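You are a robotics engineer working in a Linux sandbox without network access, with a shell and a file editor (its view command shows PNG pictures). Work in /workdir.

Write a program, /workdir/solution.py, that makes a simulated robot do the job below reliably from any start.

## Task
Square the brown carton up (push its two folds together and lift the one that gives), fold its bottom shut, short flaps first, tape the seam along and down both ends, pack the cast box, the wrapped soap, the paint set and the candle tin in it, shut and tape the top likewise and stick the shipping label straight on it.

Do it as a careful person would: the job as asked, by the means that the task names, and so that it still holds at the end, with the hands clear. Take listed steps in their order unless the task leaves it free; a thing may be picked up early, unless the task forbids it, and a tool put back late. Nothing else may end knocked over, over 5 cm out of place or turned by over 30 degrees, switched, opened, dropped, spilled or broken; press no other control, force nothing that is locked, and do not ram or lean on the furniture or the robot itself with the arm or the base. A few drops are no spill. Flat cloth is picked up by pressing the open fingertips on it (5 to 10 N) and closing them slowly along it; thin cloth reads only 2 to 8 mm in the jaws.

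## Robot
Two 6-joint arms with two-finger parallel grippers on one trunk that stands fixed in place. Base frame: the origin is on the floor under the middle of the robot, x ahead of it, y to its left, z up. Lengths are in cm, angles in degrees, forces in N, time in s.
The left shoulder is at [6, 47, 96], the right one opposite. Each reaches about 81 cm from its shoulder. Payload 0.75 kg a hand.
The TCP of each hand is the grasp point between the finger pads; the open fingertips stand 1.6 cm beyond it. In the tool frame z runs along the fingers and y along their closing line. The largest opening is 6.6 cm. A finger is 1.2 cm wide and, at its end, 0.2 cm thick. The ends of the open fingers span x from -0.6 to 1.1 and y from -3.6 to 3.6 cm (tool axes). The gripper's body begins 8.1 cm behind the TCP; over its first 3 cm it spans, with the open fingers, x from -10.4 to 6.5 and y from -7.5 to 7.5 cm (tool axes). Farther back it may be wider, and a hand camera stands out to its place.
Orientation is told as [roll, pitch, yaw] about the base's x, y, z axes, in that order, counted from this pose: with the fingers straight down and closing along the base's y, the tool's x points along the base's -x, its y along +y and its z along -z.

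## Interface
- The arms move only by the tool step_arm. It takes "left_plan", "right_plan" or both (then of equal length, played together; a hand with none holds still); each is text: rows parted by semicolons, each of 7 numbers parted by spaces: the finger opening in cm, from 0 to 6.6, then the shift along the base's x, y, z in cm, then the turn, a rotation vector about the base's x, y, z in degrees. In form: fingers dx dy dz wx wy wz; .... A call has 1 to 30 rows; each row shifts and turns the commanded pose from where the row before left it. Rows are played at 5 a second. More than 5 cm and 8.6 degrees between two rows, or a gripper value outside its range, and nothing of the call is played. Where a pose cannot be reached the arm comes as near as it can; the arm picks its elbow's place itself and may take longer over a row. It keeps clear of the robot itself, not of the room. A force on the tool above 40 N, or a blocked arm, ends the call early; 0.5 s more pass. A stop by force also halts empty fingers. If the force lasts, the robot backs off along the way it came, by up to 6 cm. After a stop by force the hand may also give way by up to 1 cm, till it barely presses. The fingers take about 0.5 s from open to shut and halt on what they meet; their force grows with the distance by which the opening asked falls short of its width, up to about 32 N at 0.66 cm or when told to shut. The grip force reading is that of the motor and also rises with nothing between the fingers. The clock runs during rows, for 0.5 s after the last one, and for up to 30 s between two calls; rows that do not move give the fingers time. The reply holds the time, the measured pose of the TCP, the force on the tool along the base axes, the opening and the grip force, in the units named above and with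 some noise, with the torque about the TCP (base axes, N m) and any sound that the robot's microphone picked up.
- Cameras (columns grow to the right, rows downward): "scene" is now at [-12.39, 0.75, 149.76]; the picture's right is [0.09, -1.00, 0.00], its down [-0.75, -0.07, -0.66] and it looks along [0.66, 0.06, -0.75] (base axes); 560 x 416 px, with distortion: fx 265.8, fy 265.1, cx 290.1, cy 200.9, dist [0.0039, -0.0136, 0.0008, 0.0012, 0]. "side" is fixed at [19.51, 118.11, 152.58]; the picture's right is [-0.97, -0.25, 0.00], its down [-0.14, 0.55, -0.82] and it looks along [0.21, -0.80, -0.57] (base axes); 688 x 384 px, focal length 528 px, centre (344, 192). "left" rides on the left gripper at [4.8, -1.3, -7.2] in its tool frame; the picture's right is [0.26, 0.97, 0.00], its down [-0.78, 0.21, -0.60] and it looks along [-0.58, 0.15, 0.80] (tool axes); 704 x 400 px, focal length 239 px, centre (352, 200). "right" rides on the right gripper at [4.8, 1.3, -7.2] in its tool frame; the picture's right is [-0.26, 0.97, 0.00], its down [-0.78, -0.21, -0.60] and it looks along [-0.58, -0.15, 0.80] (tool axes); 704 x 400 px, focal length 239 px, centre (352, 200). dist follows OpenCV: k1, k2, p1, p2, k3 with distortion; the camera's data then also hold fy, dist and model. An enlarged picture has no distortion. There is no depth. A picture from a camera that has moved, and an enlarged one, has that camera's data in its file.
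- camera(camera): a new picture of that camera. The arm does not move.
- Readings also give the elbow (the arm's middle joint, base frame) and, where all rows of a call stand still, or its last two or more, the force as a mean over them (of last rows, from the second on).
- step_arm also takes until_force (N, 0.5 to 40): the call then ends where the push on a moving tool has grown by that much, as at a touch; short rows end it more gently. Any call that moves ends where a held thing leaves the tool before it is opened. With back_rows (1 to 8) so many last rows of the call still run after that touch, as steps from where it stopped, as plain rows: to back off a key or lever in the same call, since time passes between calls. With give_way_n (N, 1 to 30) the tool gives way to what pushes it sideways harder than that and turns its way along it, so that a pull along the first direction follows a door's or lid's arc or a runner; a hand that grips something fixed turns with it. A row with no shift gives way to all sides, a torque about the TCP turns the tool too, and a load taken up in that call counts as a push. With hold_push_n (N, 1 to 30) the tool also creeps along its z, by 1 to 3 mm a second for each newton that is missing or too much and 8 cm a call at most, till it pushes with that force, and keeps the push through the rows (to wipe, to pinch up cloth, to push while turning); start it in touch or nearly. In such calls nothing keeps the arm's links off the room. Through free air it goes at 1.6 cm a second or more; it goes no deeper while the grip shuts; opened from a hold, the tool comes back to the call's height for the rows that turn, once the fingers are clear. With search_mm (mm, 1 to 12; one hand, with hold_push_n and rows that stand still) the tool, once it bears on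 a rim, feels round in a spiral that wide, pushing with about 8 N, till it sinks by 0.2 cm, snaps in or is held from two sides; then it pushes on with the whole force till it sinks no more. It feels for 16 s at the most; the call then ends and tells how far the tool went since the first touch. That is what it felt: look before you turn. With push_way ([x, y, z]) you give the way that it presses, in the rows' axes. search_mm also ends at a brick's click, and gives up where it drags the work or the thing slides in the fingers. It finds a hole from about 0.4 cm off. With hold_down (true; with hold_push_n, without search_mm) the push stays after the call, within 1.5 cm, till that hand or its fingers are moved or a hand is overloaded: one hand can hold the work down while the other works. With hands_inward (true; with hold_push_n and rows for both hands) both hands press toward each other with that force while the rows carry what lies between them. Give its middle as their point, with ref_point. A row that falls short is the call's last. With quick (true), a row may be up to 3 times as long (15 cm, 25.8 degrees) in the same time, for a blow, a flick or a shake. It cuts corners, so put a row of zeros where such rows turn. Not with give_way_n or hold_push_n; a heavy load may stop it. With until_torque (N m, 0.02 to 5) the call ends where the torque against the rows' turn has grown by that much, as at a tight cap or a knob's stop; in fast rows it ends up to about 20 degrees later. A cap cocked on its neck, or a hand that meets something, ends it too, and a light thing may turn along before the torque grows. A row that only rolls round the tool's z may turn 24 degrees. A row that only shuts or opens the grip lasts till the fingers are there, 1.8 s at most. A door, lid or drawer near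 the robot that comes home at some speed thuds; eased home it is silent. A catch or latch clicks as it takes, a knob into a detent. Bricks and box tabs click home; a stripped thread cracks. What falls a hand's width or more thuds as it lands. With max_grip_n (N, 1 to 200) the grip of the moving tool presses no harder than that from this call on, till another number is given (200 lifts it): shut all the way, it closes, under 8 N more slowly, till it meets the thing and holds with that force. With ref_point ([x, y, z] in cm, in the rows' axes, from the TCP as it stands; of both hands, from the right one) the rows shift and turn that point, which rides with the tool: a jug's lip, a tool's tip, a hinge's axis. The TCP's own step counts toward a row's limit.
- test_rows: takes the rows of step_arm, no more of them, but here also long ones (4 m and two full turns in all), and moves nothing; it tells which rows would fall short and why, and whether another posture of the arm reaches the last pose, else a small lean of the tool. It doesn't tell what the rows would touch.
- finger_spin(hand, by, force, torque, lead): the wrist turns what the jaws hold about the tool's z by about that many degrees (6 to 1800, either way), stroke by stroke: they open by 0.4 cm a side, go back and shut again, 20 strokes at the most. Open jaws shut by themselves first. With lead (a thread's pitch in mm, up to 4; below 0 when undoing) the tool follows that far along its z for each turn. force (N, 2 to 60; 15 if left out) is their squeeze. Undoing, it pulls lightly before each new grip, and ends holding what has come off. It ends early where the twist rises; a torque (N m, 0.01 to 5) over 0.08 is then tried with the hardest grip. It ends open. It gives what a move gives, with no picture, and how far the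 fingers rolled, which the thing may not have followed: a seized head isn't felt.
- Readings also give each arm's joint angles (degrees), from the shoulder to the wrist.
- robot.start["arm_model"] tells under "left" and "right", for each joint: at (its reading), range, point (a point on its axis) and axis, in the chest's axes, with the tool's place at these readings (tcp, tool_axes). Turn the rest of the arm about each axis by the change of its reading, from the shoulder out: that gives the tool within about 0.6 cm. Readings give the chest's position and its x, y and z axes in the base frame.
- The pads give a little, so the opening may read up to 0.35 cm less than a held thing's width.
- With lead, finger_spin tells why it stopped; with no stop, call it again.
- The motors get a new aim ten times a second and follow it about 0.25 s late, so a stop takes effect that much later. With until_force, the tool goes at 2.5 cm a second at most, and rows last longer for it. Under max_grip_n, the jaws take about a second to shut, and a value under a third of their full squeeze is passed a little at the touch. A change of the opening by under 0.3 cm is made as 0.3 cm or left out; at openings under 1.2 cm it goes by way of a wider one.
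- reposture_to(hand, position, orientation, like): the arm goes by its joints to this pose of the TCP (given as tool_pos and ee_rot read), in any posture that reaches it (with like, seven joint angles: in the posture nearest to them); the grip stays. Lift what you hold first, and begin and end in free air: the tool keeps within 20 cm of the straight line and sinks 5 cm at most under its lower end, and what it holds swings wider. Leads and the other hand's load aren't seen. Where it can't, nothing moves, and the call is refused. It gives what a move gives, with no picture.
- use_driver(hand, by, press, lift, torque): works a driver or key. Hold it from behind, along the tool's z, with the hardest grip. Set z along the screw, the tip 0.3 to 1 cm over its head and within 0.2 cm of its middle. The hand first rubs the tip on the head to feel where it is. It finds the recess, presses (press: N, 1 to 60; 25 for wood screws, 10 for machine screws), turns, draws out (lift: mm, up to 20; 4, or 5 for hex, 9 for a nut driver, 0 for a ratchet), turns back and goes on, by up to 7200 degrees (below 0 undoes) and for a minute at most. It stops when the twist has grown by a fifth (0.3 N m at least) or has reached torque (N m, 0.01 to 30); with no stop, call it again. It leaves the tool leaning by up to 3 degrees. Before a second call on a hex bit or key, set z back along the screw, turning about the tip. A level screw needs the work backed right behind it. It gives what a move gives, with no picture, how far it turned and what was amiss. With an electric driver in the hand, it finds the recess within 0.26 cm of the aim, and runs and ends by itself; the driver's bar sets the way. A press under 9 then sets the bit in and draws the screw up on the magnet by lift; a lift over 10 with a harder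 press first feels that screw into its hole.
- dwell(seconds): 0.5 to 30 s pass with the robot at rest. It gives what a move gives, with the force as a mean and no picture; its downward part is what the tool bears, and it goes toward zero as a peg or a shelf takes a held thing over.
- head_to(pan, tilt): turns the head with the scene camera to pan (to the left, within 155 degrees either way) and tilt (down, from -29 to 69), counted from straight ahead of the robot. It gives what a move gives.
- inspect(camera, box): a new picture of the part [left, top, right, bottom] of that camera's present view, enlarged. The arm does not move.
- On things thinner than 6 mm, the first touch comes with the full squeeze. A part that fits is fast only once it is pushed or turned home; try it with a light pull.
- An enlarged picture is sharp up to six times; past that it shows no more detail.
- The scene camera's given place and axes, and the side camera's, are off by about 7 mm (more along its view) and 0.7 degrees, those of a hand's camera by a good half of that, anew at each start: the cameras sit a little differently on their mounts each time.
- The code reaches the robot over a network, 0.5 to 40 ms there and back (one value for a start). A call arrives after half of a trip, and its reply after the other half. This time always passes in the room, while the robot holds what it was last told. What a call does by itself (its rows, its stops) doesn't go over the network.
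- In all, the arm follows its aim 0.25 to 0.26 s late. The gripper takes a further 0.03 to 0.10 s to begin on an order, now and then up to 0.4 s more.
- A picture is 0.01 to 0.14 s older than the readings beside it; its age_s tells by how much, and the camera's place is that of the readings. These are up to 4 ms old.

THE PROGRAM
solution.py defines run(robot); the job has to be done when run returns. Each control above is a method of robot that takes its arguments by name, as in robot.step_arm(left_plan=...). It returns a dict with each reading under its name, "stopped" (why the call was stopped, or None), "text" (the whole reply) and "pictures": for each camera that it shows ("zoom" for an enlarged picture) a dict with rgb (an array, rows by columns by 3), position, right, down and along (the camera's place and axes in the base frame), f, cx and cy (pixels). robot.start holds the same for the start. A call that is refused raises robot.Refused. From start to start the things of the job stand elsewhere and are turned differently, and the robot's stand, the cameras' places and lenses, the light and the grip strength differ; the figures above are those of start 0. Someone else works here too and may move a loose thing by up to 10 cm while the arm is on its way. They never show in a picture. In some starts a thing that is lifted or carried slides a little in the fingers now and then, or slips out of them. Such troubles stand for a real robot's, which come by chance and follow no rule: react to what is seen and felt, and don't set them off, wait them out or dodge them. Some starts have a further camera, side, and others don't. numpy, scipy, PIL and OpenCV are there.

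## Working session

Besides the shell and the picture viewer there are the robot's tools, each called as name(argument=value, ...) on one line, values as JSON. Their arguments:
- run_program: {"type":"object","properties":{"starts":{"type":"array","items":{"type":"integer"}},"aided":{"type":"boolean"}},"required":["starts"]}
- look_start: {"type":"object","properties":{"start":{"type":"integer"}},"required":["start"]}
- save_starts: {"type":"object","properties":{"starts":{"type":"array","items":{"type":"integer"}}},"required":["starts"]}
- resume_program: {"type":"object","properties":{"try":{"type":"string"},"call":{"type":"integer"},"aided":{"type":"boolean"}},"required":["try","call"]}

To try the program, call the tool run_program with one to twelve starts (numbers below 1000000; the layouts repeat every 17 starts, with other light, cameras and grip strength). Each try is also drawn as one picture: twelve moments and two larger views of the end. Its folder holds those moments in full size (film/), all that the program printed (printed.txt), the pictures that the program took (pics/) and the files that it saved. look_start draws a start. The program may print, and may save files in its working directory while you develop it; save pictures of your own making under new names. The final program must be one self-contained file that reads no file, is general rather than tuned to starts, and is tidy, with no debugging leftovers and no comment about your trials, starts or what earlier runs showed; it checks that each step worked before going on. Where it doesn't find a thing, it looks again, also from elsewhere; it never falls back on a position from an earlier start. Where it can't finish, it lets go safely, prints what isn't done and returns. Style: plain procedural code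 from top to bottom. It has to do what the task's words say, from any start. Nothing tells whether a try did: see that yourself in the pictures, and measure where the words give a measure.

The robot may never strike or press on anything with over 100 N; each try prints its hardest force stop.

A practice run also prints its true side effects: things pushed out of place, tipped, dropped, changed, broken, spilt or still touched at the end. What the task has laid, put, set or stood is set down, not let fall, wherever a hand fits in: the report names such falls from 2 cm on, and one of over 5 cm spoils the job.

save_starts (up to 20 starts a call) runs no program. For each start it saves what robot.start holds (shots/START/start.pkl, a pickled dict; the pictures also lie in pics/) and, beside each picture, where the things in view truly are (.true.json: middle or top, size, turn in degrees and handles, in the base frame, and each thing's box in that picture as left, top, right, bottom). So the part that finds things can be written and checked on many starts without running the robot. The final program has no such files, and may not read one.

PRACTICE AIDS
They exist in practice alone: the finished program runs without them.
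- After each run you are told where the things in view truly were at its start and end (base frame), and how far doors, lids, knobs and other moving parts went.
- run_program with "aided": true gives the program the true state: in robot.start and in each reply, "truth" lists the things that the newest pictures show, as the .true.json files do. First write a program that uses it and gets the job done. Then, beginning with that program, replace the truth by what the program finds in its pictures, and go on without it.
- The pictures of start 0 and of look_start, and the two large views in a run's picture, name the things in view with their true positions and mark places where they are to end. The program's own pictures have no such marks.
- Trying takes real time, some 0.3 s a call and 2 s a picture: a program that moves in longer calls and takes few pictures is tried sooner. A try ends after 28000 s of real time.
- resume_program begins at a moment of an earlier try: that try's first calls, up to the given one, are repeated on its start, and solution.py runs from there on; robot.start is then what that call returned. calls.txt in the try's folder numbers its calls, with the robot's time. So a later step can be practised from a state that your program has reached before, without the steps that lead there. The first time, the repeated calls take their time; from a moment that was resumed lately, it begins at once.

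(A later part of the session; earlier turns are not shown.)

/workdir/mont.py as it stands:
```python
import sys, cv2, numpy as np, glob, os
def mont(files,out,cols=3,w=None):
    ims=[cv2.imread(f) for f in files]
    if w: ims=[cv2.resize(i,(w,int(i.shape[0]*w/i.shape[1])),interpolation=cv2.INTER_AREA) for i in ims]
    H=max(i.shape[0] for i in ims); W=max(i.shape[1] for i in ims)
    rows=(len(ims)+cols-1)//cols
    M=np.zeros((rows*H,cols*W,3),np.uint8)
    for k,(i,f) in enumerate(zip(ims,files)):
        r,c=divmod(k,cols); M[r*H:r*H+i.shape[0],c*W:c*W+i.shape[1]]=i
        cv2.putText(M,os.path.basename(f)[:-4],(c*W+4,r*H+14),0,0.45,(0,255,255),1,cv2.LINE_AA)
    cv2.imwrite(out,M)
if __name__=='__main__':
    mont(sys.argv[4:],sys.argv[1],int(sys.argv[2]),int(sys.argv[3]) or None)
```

View /workdir/v/a.png

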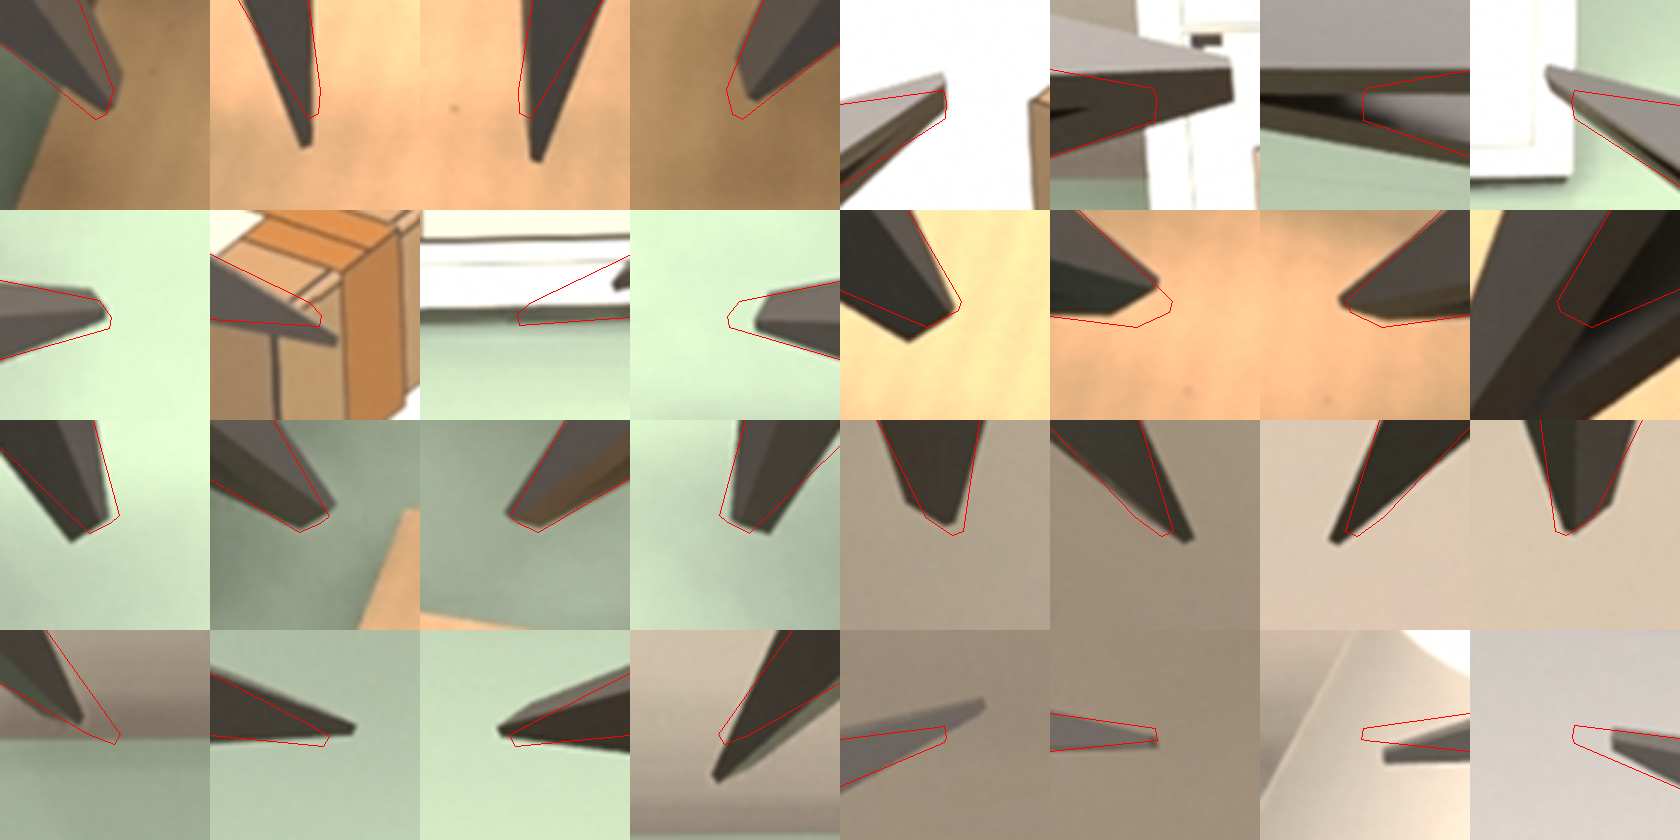

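```bash
cd /workdir && ls && ls dev dev/src && cat build && wc -l dev/src/* && cat dev/src/10_base.py
```

```text
build
dev
mont.py
pics
runs
shots
show
solution.py
start0
v
dev:
__pycache__
dry.py
dry2.py
extra.py
flipik.py
kin.py
layouts.py
lib.py
quiet.txt
reach2.py
sol.py
spy.py
src
sysid.py
sysid2.py
tp.py

dev/src:
10_base.py
20_camera.py
30_cal.py
99.py
#!/usr/bin/env python3
"""build [final] | build [RUN STEP] [-u LAST]; lines ending in #dev are dropped from the final"""
import sys,glob,pickle,os,re
os.chdir('/workdir'); a=sys.argv[1:]
src=''.join(open(f).read() for f in sorted(glob.glob('dev/src/*.py')))
clean=''.join(l for l in src.splitlines(True) if not l.rstrip().endswith('#dev')).rstrip()+'\n'
open('dev/sol.py','w').write(clean)
if a==['final']: open('solution.py','w').write(clean); compile(clean,'s','exec'); print('final',len(clean.splitlines()),'lines'); sys.exit()
until=None; resume=None
if '-u' in a: i=a.index('-u'); until=int(a[i+1]); a=a[:i]+a[i+2:]
if a:
    run=os.path.basename(sorted(glob.glob('runs/'+a[0]+('' if '_' in a[0] else '*')))[0]); resume=(run,int(a[1]))
    print('try',run,'call',pickle.load(open('runs/%s/ck/%02d.pkl'%resume,'rb'))['n'])
src+='\nimport sys; sys.path.insert(0,"/workdir/dev")\nfrom spy import log,st,D,flaps,drive\nexec(open("/workdir/dev/extra.py").read())\ndef run(robot): drive(robot,globals(),%r,%r)\n'%(resume,until)
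compile(src,'s','exec'); open('solution.py','w').write(src)
  303 dev/src/10_base.py
   50 dev/src/20_camera.py
   70 dev/src/30_cal.py
    1 dev/src/99.py
  424 total
"""Squares, closes, tapes, packs and labels a carton with two arms and the head camera."""
from types import SimpleNamespace

import cv2
import numpy as np
from scipy.ndimage import binary_fill_holes
from scipy.optimize import least_squares
from scipy.spatial.transform import Rotation

HANDS = ("left", "right")
SIDE = {"left": 1, "right": -1}
UP = np.array([0.0, 0.0, 1.0])
TABLE = 74.0
OPEN = 6.6

S = SimpleNamespace()  # all that the program has been told or has found out


class Trouble(Exception):
    """A step that cannot be finished."""


# ---------------------------------------------------------------- geometry
def turn(vector):
    return Rotation.from_rotvec(np.radians(vector)).as_matrix()


def turn_of(R):
    return np.degrees(Rotation.from_matrix(R).as_rotvec())


def cos_sin(angle):
    return np.cos(np.radians(angle)), np.sin(np.radians(angle))


def rx(angle):
    c, s = cos_sin(angle)
    return np.array([[1, 0, 0], [0, c, -s], [0, s, c]])


def ry(angle):
    c, s = cos_sin(angle)
    return np.array([[c, 0, s], [0, 1, 0], [-s, 0, c]])


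def rz(angle):
    c, s = cos_sin(angle)
    return np.array([[c, -s, 0], [s, c, 0], [0, 0, 1]])


def wrap(angle, period=360):
    return (angle + period / 2) % period - period / 2


def spot(place, u, v, z):
    """The point at height z, u along and v across a place (x, y, heading)."""
    return np.array([place[0], place[1], 0]) + rz(place[2]) @ (u, v, z)


def lean(heading, dip, roll=0):
    """Hand axes: fingers toward a heading, dip degrees under level; at roll 0 the hand camera is below."""
    return rz(heading) @ ry(dip + 90) @ rz(roll)


def shifted(pose, by):
    return pose[0] + np.asarray(by, float), pose[1]


def backed(pose, cm):
    return shifted(pose, -cm * pose[1][:, 2])


# ---------------------------------------------------------------- the arms (a pose is fingertip, hand axes)
SHOULDER = {"left": np.array([6.0, 47, 96]), "right": np.array([6.0, -47, 96])}
UPPER_ARM, FOREARM = np.array([5.955, 0, 30.0]), 30.0
TCP_TO_TIP = np.array([0.25, 0, 1.6])
WRIST_TO_TIP = TCP_TO_TIP + (0, 0, 19.98)
LOWEST = np.array([-175, -104, 26, -175, 10, -175])
HIGHEST = np.array([175, 70, 178, 175, 126, 175])
PLAY = np.array([0.2, 0.82, 0.5, 0, 0, 0])  # how far each joint trails its aim
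PARKED = {h: (np.array([22, 38 * SIDE[h], 106.0]), lean(0, 90)) for h in HANDS}


def forward(h, q):
    s = -SIDE[h]
    R = rz(s * q[0]) @ ry(q[1])
    elbow = SHOULDER[h] + R @ UPPER_ARM
    R = R @ ry(q[2])
    wrist = elbow + R[:, 2] * FOREARM
    R = R @ rz(s * q[3]) @ ry(q[4]) @ rz(s * q[5])
    return wrist + R @ WRIST_TO_TIP, R


def inverse(h, pose):
    """Joint angles for a pose; one that is too far gives the stretched arm."""
    s, upper = -SIDE[h], np.linalg.norm(UPPER_ARM)
    w = pose[0] - pose[1] @ WRIST_TO_TIP - SHOULDER[h]
    bend = np.arccos(np.clip((w @ w - upper**2 - FOREARM**2) / (2 * upper * FOREARM), -1, 1))
    slant = np.arctan2(UPPER_ARM[0], UPPER_ARM[2])
    rise = np.arctan2(np.hypot(w[0], w[1]), w[2]) - np.arctan2(FOREARM * np.sin(bend), upper + FOREARM * np.cos(bend))
    q1, q2, q3 = np.degrees([np.arctan2(w[1], w[0]), rise - slant, bend + slant])
    M = (rz(q1) @ ry(q2 + q3)).T @ pose[1]
    q4, q5, q6 = np.degrees([np.arctan2(M[1, 2], M[0, 2]), np.arccos(np.clip(M[2, 2], -1, 1)),
                             np.arctan2(M[2, 1], -M[2, 0])])
    return np.array([s * q1, q2, q3, s * q4, q5, s * q6])


def reach(h, pose):
    """Degrees that the joint nearest to its end has left in a pose."""
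    q = inverse(h, pose) - S.zero[h]
    return min((q - LOWEST).min(), (HIGHEST - q).min())


def read_joints(h):
    roll, pitch, yaw = S.reply[h + "_ee_rot"]
    R = rz(yaw) @ ry(pitch) @ rx(roll) @ ry(180)
    return inverse(h, (np.array(S.reply[h + "_tool_pos"]) + R @ TCP_TO_TIP, R))


def where(h):
    return forward(h, read_joints(h) + S.zero[h])


def opening(h):
    return S.reply[h + "_width"]


def behind(h):
    """From the commanded fingertip to the true one."""
    return where(h)[0] - S.goal[h][0]


def ask(control, **arguments):
    reply = getattr(S.robot, control)(**arguments)
    if "left_tool_pos" in reply:
        S.reply = {name: value for name, value in reply.items() if name != "pictures"}
    S.heard += "".join(line for line in reply["text"].splitlines() if line.startswith("heard"))
    return reply


def anchor(h):
    """Count the next rows from where the hand has come to rest."""
    S.goal[h] = where(h)
    S.aim[h] = forward(h, read_joints(h) + S.lag[h])


def rows_for(h, path):
    rows, q = [], inverse(h, S.goal[h])
    for pose in path:
        before, q = q, inverse(h, pose)
        S.lag[h] = np.clip(S.lag[h] + np.clip(8 * (q - before), -PLAY, PLAY), -PLAY, PLAY)
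        (p0, R0), (p1, R1) = S.aim[h], forward(h, q - S.zero[h] + S.lag[h])
        step = (p1 - R1 @ TCP_TO_TIP) - (p0 - R0 @ TCP_TO_TIP)
        rows.append(" ".join("%.3f" % v for v in (S.width[h], *step, *turn_of(R1 @ R0.T))))
        S.goal[h], S.aim[h] = pose, (p1, R1)
    return "; ".join(rows)


def play(paths, **options):
    """Play one pose a row for each hand; tells whether all rows ran."""
    count = max(len(path) for path in paths.values())
    paths = {h: path + [path[-1]] * (count - len(path)) for h, path in paths.items()}
    for part in np.array_split(np.arange(count), -(-count // 30)):
        plans = {h + "_plan": rows_for(h, [paths[h][i] for i in part]) for h in paths}
        reply = ask("step_arm", **plans, **options)
        if reply["stopped"] or "out of reach" in reply["text"]:
            for h in paths:
                S.lag[h] = np.zeros(6)
                anchor(h)
            return False
    return True


def press(left=None, right=None, cm=0.8, degrees=5, **options):
    """Straight lines through poses, counted from the last command, so that a push is kept."""
    stops = {h: [v] if isinstance(v, tuple) else v for h, v in zip(HANDS, (left, right)) if v is not None}
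    last, paths = {h: S.goal[h] for h in stops}, {h: [] for h in stops}
    for i in range(max(len(v) for v in stops.values())):
        ahead = {h: v[min(i, len(v) - 1)] for h, v in stops.items()}
        legs = {h: (ahead[h][0] - last[h][0], turn_of(ahead[h][1] @ last[h][1].T)) for h in stops}
        count = int(max(max(np.linalg.norm(d) / cm, np.linalg.norm(w) / degrees) for d, w in legs.values()) + 0.99)
        for h, (d, w) in legs.items():
            paths[h] += [(last[h][0] + d * t, turn(w * t) @ last[h][1]) for t in np.linspace(0, 1, max(count, 1) + 1)[1:]]
        last = ahead
    return play(paths, **options)


def move(left=None, right=None, cm=2.5, **options):
    """Straight lines through free air."""
    for h, stops in zip(HANDS, (left, right)):
        if stops is not None:
            anchor(h)
    return press(left, right, cm=cm, degrees=6, **options)


def lift(cm, *hands):
    return press(**{h: shifted(S.goal[h], cm * UP) for h in hands}, cm=2)


def jaws(force=200, **widths):
    S.width.update(widths)
    return play({h: [S.goal[h]] * 2 for h in widths}, max_grip_n=force)


def per_hand(steps):
    """A list of {hand: pose} as {hand: list of poses}."""
    return {h: [step[h] for step in steps] for h in steps[0]}


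# ---------------------------------------------------------------- keeping clear
def grid(xs, ys, zs):
    return np.array([(x, y, z) for x in xs for y in ys for z in zs], float)


HAND_BODY = np.vstack([grid((-2, 2), (-7.5, -4, 0, 4, 7.5), (-8.6, -11)), grid((4, 6.5), (-2, 2), (-9.7, -13)),
                       grid((-6.5, -9, -11.5), (-2.2, 2.2), (-11, -15)), grid((-3, 3), (-3, 3), (-16, -21, -25))])
ROOM = {"table": ((40, 0, 0), 200, 200, TABLE), "deck": ((-12.5, 0, 0), 30, 62, 83.0),
        "leaflet": ((83, 0, 0), 20, 100, 125.0)}  # each a block: place, half length, half width, top


def hand_points(pose, width, load=()):
    fingers = [(x * (0.4 + 0.33 * d), y * (width / 2 + 0.2 + 0.3 * d), -d)
               for d in (0, 2.5, 5, 7.5) for x in (-1, 1) for y in (-1, 1)]
    return pose[0] + np.vstack([fingers, HAND_BODY, *load]) @ pose[1].T


def clearance(points, blocks):
    gaps = [99.0]
    for place, half_length, half_width, top in blocks:
        local = np.abs((points - spot(place, 0, 0, 0)) @ rz(place[2]))
        gaps.append(np.max([local[:, 0] - half_length, local[:, 1] - half_width, points[:, 2] - top], axis=0).min())
    return min(gaps)


def apart(a, b):
    return np.linalg.norm(a[:, None] - b[None], axis=2).min()


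def joint_path(h, poses):
    path = []
    for a, b in zip(poses, poses[1:]):
        qa, qb = inverse(h, a), inverse(h, b)
        fine = [forward(h, qa + (qb - qa) * t) for t in np.linspace(0, 1, 13)]
        size = max(max(np.linalg.norm(p[0] - o[0]) / 3.6, np.linalg.norm(turn_of(p[1] @ o[1].T)) / 7)
                   for o, p in zip(fine, fine[1:]))
        count = int(max(12 * size, np.abs(qb - qa).max() / 9)) + 1
        path += [forward(h, qa + (qb - qa) * t) for t in np.linspace(0, 1, count + 1)[1:]]
    return path


def route(h, goal, others):
    """The first of some ways to a pose that keeps clear of all things and of the other hand's points."""
    def room(pose):
        points = hand_points(pose, max(S.width[h], opening(h)), S.load[h])
        return min(clearance(points, S.blocks.values()), apart(points, others) - 2.5)

    start, best = where(h), (-99, None)
    enough = min(2.5, room(start) - 0.3, room(goal) - 0.3)
    out = np.array([-0.4, SIDE[h], 0.6])
    detours = [(0 * UP, 0 * UP)] + [(a * d, b * d) for d in (5 * UP, 10 * UP, 8 * out, 16 * UP, 15 * out)
                                    for a, b in ((1, 0), (0, 1), (1, 1))]
    for middle in ([], [PARKED[h]]):
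        for first, last in detours:
            poses = [start] + [shifted(start, first)] * bool(first.any()) + middle
            poses += [shifted(goal, last)] * bool(last.any()) + [goal]
            if all(reach(h, pose) > 0 for pose in poses[1:-1]):
                path = joint_path(h, poses)
                gap = min(room(pose) for pose in path)
                if gap >= enough:
                    return path
                best = max(best, (gap, path), key=lambda pair: pair[0])
    if best[0] < min(0, enough - 1):
        raise Trouble("the %s hand finds no free way" % h)
    return best[1]


def travel(**goals):
    """Bring the hands to poses by free ways, together where they cannot meet."""
    def points(h, pose):
        return hand_points(pose, S.width[h], S.load[h])

    paths = {}
    for h, other in (HANDS, HANDS[::-1]):
        if h in goals:
            anchor(h)
            paths[h] = route(h, goals[h], points(other, goals.get(other) or where(other)))
    turns = [paths]
    if len(paths) == 2:
        count = max(len(path) for path in paths.values())
        both = {h: path + [path[-1]] * (count - len(path)) for h, path in paths.items()}
        if min(apart(points("left", a), points("right", b)) for a, b in zip(*both.values())) < 4:
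            turns = [{"right": route("right", PARKED["right"], points("left", where("left")))},
                     {"left": paths["left"]}, {"right": joint_path("right", [PARKED["right"], goals["right"]])}]
    for part in turns:
        if not play(part):
            return False
    return True


def park(*hands):
    return travel(**{h: PARKED[h] for h in hands or HANDS})
```

```bash
cd /workdir && cat dev/src/20_camera.py dev/src/30_cal.py dev/src/99.py && cat dev/spy.py && cat /tmp/cal.py
```

```text
# ---------------------------------------------------------------- the head camera
def corrected(picture, error=None):
    """The picture with its camera's place and axes as they truly are."""
    error = S.camera_error if error is None else error
    axes = turn(error[3:]) @ np.column_stack([picture["right"], picture["down"], picture["along"]])
    return dict(picture, eye=picture["position"] + error[:3], axes=axes)


def project(picture, points):
    local = (np.atleast_2d(points) - picture["eye"]) @ picture["axes"]
    return local[:, :2] / local[:, 2:] * picture["f"] + (picture["cx"], picture["cy"])


def on_level(picture, pixels, z):
    flat = (np.atleast_2d(pixels) - (picture["cx"], picture["cy"])) / picture["f"]
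    rays = np.column_stack([flat, np.ones(len(flat))]) @ picture["axes"].T
    return picture["eye"] + rays * ((z - picture["eye"][2]) / rays[:, 2:])


def zoom(point, radius):
    """An enlarged picture that shows radius cm above and below a point."""
    view = corrected(S.view)
    rows, columns = S.view_size
    u, v = project(view, point)[0]
    high = min(view["f"] * radius / ((point - view["eye"]) @ view["axes"][:, 2]), rows / 2 - 1)
    wide = high * columns / rows
    u, v = np.clip(u, wide, columns - wide), np.clip(v, high, rows - high)
    box = [int(u - wide), int(v - high), int(u + wide), int(v + high)]
    return corrected(ask("inspect", camera="scene", box=box)["pictures"]["zoom"])


def aim_head(pan, tilt):
    ask("head_to", pan=pan, tilt=tilt)
    picture = ask("camera", camera="scene")["pictures"]["scene"]
    S.view_size = picture["rgb"].shape[:2]
    S.view = {name: value for name, value in picture.items() if name != "rgb"}


def begin(robot):
    S.robot, S.heard = robot, ""
    S.reply = {name: value for name, value in robot.start.items() if name != "pictures"}
    S.zero, S.lag = ({h: np.zeros(6) for h in HANDS} for _ in range(2))
    S.goal, S.aim, S.width, S.load = {}, {}, {h: OPEN for h in HANDS}, {h: [] for h in HANDS}
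    S.camera_error = np.zeros(6)
    S.blocks = dict(ROOM, unknown=((40, 0, 0), 200, 200, TABLE + 8))
    for h in HANDS:
        anchor(h)
    aim_head(0, 42)


# ---------------------------------------------------------------- matching arms and camera
SHOW_POSES = [((27, 9, 87), -140, 50, -150), ((34, 12, 112), -70, 0, -150), ((46, 8, 90), -80, 20, -120),
              ((26, 8, 86), -100, 40, 0), ((43, 9, 86), -130, 40, 0), ((48, 38, 112), 80, 90, -150),
              ((33, 17, 113), -70, 50, 60), ((35, 41, 112), -60, 10, -120)]
FINGER = np.vstack([grid((-0.35, 0.35), (3.3, 3.45), (0,)), grid((-1.35, 1.35), (3.3, 4.3), (-3,))])


def slopes(picture, blur=1.0):
    """How the logarithm of each colour changes to the right and downward."""
    image = cv2.GaussianBlur(np.log(picture["rgb"].astype(np.float32) + 20), (0, 0), blur)
    return np.gradient(image, axis=1), np.gradient(image, axis=0)


def see_fingertip(picture, pose, side):
    """The pixel at the end of one open finger, where its outline fits the picture's edges best."""
    corners = project(picture, pose[0] + FINGER * (1, side, 1) @ pose[1].T)
    hull = cv2.convexHull(corners.astype(np.float32), returnPoints=False)[:, 0]
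    end, size = corners[:4].mean(axis=0), 90
    right, down = slopes(picture)
    fit = 0
    for a, b in zip(hull, np.roll(hull, -1)):
        if min(a, b) < 4:
            along = corners[b] - corners[a]
            outward = np.array([along[1], -along[0]]) / np.linalg.norm(along)
            slope = right * outward[0] + down * outward[1]
            edge = np.tanh((np.linalg.norm(slope, axis=2) + 0.5 * slope.sum(axis=2)) / 0.15)
            line = np.zeros((2 * size + 1,) * 2, np.uint8)
            cv2.line(line, *(np.int32((corners[i] - end + size) * 16) for i in (a, b)), 255, 1, cv2.LINE_AA, 4)
            fit = fit + cv2.filter2D(np.float32(edge), -1, np.float32(line) / 255, borderType=cv2.BORDER_CONSTANT)
    v, u = np.indices(fit.shape)
    fit[np.hypot(u - end[0], v - end[1]) > 0.18 * len(fit)] = 0
    return np.array(cv2.minMaxLoc(fit)[3], float)


def fingertip_misses(errors, sightings):
    """How far (cm) each seen fingertip lies from where these joint and camera errors put it."""
    misses = []
    for h, q, picture, side, pixel in sightings:
        tip, R = forward(h, q + (errors[6:12] if h == "left" else errors[12:]))
        picture = corrected(picture, errors[:6])
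        end = tip + R @ (FINGER[:4].mean(axis=0) * (1, side, 1))
        misses.append((project(picture, end)[0] - pixel) * np.linalg.norm(end - picture["eye"]) / picture["f"])
    return np.array(misses)


def solve_errors(sightings):
    usual = np.array([1, 0.7, 1, 0.7, 0.7, 0.7] + [1, 0.5, 0.7, 2.5, 1.5, 2.5] * 2)
    errors = np.zeros(18)
    for scale in (1.0, 0.3, 0.12):
        errors = least_squares(lambda e: np.r_[fingertip_misses(e, sightings).ravel(), 0.07 * e / usual],
                               errors, loss="cauchy", f_scale=scale).x
    return errors, np.linalg.norm(fingertip_misses(errors, sightings), axis=1)


def calibrate():
    """Show the fingertips to the head camera to learn how far joint readings and camera mount are off."""
    sightings = []
    for point, heading, dip, roll in SHOW_POSES:
        travel(**{h: (np.array(point) * (1.0, s, 1), lean(s * heading, dip, s * roll)) for h, s in SIDE.items()})
        for h in HANDS:
            picture = zoom(where(h)[0], 8)
            sightings += [(h, read_joints(h), picture, side, see_fingertip(picture, where(h), side)) for side in (1, -1)]
    errors, misses = solve_errors(sightings)
    log('cal', errors, 'miss', np.median(misses).round(2), (misses > 0.3).sum())  #dev
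    if np.median(misses) > 0.3:
        raise Trouble("the fingertips are not seen well enough")
    S.camera_error, S.zero = errors[:6], {"left": errors[6:12], "right": errors[12:]}
    park()


STEPS=[]
"""dev harness: logs, keeps pictures and truth, checkpoints between steps"""
import os,pickle,sys,time,traceback,shutil,numpy as np,cv2
np.set_printoptions(precision=2,suppress=True,linewidth=170)
D=type('D',(),{})(); D.n=0; D.truth={}; D.tag=''; D.hist=[]
def log(*a):
    with open('log.txt','a') as f: print('%3d'%D.n,*a,file=f)
QUIET=('left_','right_','clock','chest','head','left joints','right joints','stops so far','stopped in')
class Spy:
    def __init__(s,robot,M): s.r=robot; s.M=M; s.start=robot.start; s.Refused=robot.Refused; s.note(robot.start)
    def note(s,r):
        if 'clock' in r: D.clock=r['clock']
        for t in r.get('truth',[]): D.truth[t['name']]=dict(t,t=D.clock,n=D.n)
    def __getattr__(s,name):
        def f(**kw):
            r=getattr(s.r,name)(**kw); S=s.M['S']
            if name!='test_rows': D.n+=1
            s.note(r); who='<'.join(x.name for x in traceback.extract_stack()[::-1] if x.name not in('f','ask','play','press','move','zoom','<lambda>','<listcomp>','<dictcomp>'))
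            who='<'.join(who.split('<')[:2])
            D.hist.append(dict(n=D.n,name=name,who=who,kw=kw,r={k:v for k,v in r.items() if k not in('pictures','truth')},goal=dict(getattr(S,'goal',{}))))
            if name=='step_arm':
                extra=[l[:150] for l in r['text'].split('\n') if not l.startswith(QUIET)]
                if r['stopped'] or extra: log('  !',who,(r['stopped'] or '')[:90],extra or '')
            for k,c in r.get('pictures',{}).items():
                if name=='step_arm': continue
                os.makedirs('my',exist_ok=True); b='my/%03d_%s_%s'%(D.n,k[0],who.replace('<','-'))
                cv2.imwrite(b+'.png',c['rgb'][:,:,::-1])
                pickle.dump(dict({a:v for a,v in c.items() if a!='rgb'},truth=dict(D.truth),S={a:v for a,v in vars(S).items() if a!='robot'},n=D.n),open(b+'.pkl','wb'))
            return r
        return f
def flaps():
    s=[''.join(w[0] if w!='back' else 'k' for w in n.split()[2:])+'=%.0f'%t['now'] for n,t in D.truth.items() if n.startswith('brown carton ') and 'now' in t and t['n']==D.n]
    b=D.truth.get('brown carton')
    return ' '.join(sorted(s,key=lambda x:(x[1],x[0])))+(' | %s %s %s'%(b['centre'],b['yaw'],b['tilt']) if b and b['n']==D.n else '')
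def st(tag,*hs,pic=False):
    M=D.M; S=M['S']
    for h in hs or M['HANDS']:
        log(tag,h[0],M['where'](h)[0].round(1),'err',M['behind'](h).round(1),'F',np.round(S.reply[h+'_force']),'w',S.reply[h+'_width'])
    if D.hist and flaps(): log(tag,flaps())
def drive(robot,M,resume=None,until=None):
    S=M['S']; D.M=M; steps=M['STEPS']; names=[s[0] if isinstance(s[0],str) else s[0].__name__ for s in steps]; k=0; D.clock=0; os.makedirs('ck',exist_ok=True); t0=time.time()
    if resume:
        for f in os.listdir(f'/workdir/runs/{resume[0]}/ck'): 
            if int(f[:2])<=resume[1]: shutil.copy(f'/workdir/runs/{resume[0]}/ck/{f}','ck')
        k=resume[1]; ck=pickle.load(open('ck/%02d.pkl'%k,'rb')); vars(S).update(ck['S']); D.n=ck['n']; D.truth=ck['truth']; S.robot=Spy(robot,M)
    else: M['begin'](Spy(robot,M))
    try:
        for i in range(k,len(steps) if until is None else until+1):
            pickle.dump(dict(S={a:v for a,v in vars(S).items() if a!='robot'},n=D.n,truth=D.truth),open('ck/%02d.pkl'%i,'wb'))
            log('== %d %s  t=%.0f wall=%.0f'%(i,names[i],D.clock,time.time()-t0)); steps[i][1]()
        pickle.dump(dict(S={a:v for a,v in vars(S).items() if a!='robot'},n=D.n,truth=D.truth),open('ck/%02d.pkl'%(i+1),'wb')); log('== END t=%.0f wall=%.0f'%(D.clock,time.time()-t0),flaps())
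    except Exception as e:
        log('FAILED',repr(e),flaps()); log(''.join(traceback.format_exc().splitlines(True)[-8:]))
    finally: pickle.dump(D.hist,open('hist.pkl','wb'))
def load(b):
    b=b[:-4] if b[-4]=='.' else b; c=pickle.load(open(b+'.pkl','rb')); c['rgb']=cv2.imread(b+'.png')[:,:,::-1].copy(); return c
import sys,glob,time; sys.path.insert(0,'/workdir/dev')
import sol; from sol import *; from spy import load
np.set_printoptions(precision=2,suppress=True,linewidth=170)
ALL={}
for s in (11,13,104,114,3):
    sg=[]; ims=[]; t0=time.time()
    for i,f in enumerate(sorted(glob.glob(f'runs/063_start{s}/my/*calibrate*.png'))):
        c=load(f); vars(S).update(c['S']); h=HANDS[i%2]; c=corrected(c); im=c['rgb'][:,:,::-1].copy()
        for side in (1,-1):
            px=see_fingertip(c,where(h),side); sg.append((h,read_joints(h),c,side,px))
            k=project(c,where(h)[0]+FINGER*(1,side,1)@where(h)[1].T); k+=px-k[:4].mean(0)
            im=c['rgb'][:,:,::-1].copy(); im=cv2.getRectSubPix(im,(70,70),tuple(px)); im=cv2.resize(im,(210,210),interpolation=cv2.INTER_CUBIC)
            cv2.polylines(im,[cv2.convexHull(np.int32((k-px)*3+104.5))],True,(0,0,255),1); ims.append(im)
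    e,m=solve_errors(sg); print(s,e[:6],e[6:12],e[12:],'med %.3f'%np.median(m),np.sort(m)[-5:],'%.1fs'%(time.time()-t0))
    if s==104: cv2.imwrite('v/a.png',np.vstack([np.hstack(ims[i:i+8]) for i in range(0,32,8)]))
print({k:v for k,v in c.items() if k not in('rgb','S','truth')})
```

```bash
cd /workdir && ./build >/dev/null && ls runs/063_start11/my | head -50 && python3 mont.py v/a.png 4 480 runs/063_start13/my/*calibrate*.png
```

```text
002_s_aim_head-begin.pkl
002_s_aim_head-begin.png
004_z_calibrate-drive.pkl
004_z_calibrate-drive.png
005_z_calibrate-drive.pkl
005_z_calibrate-drive.png
007_z_calibrate-drive.pkl
007_z_calibrate-drive.png
008_z_calibrate-drive.pkl
008_z_calibrate-drive.png
010_z_calibrate-drive.pkl
010_z_calibrate-drive.png
011_z_calibrate-drive.pkl
011_z_calibrate-drive.png
013_z_calibrate-drive.pkl
013_z_calibrate-drive.png
014_z_calibrate-drive.pkl
014_z_calibrate-drive.png
016_z_calibrate-drive.pkl
016_z_calibrate-drive.png
017_z_calibrate-drive.pkl
017_z_calibrate-drive.png
019_z_calibrate-drive.pkl
019_z_calibrate-drive.png
020_z_calibrate-drive.pkl
020_z_calibrate-drive.png
022_z_calibrate-drive.pkl
022_z_calibrate-drive.png
023_z_calibrate-drive.pkl
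023_z_calibrate-drive.png
025_z_calibrate-drive.pkl
025_z_calibrate-drive.png
026_z_calibrate-drive.pkl
026_z_calibrate-drive.png
028_z_survey-drive.pkl
028_z_survey-drive.png
029_z_survey-drive.pkl
029_z_survey-drive.png
030_z_survey-drive.pkl
030_z_survey-drive.png
031_z_survey-drive.pkl
031_z_survey-drive.png
```

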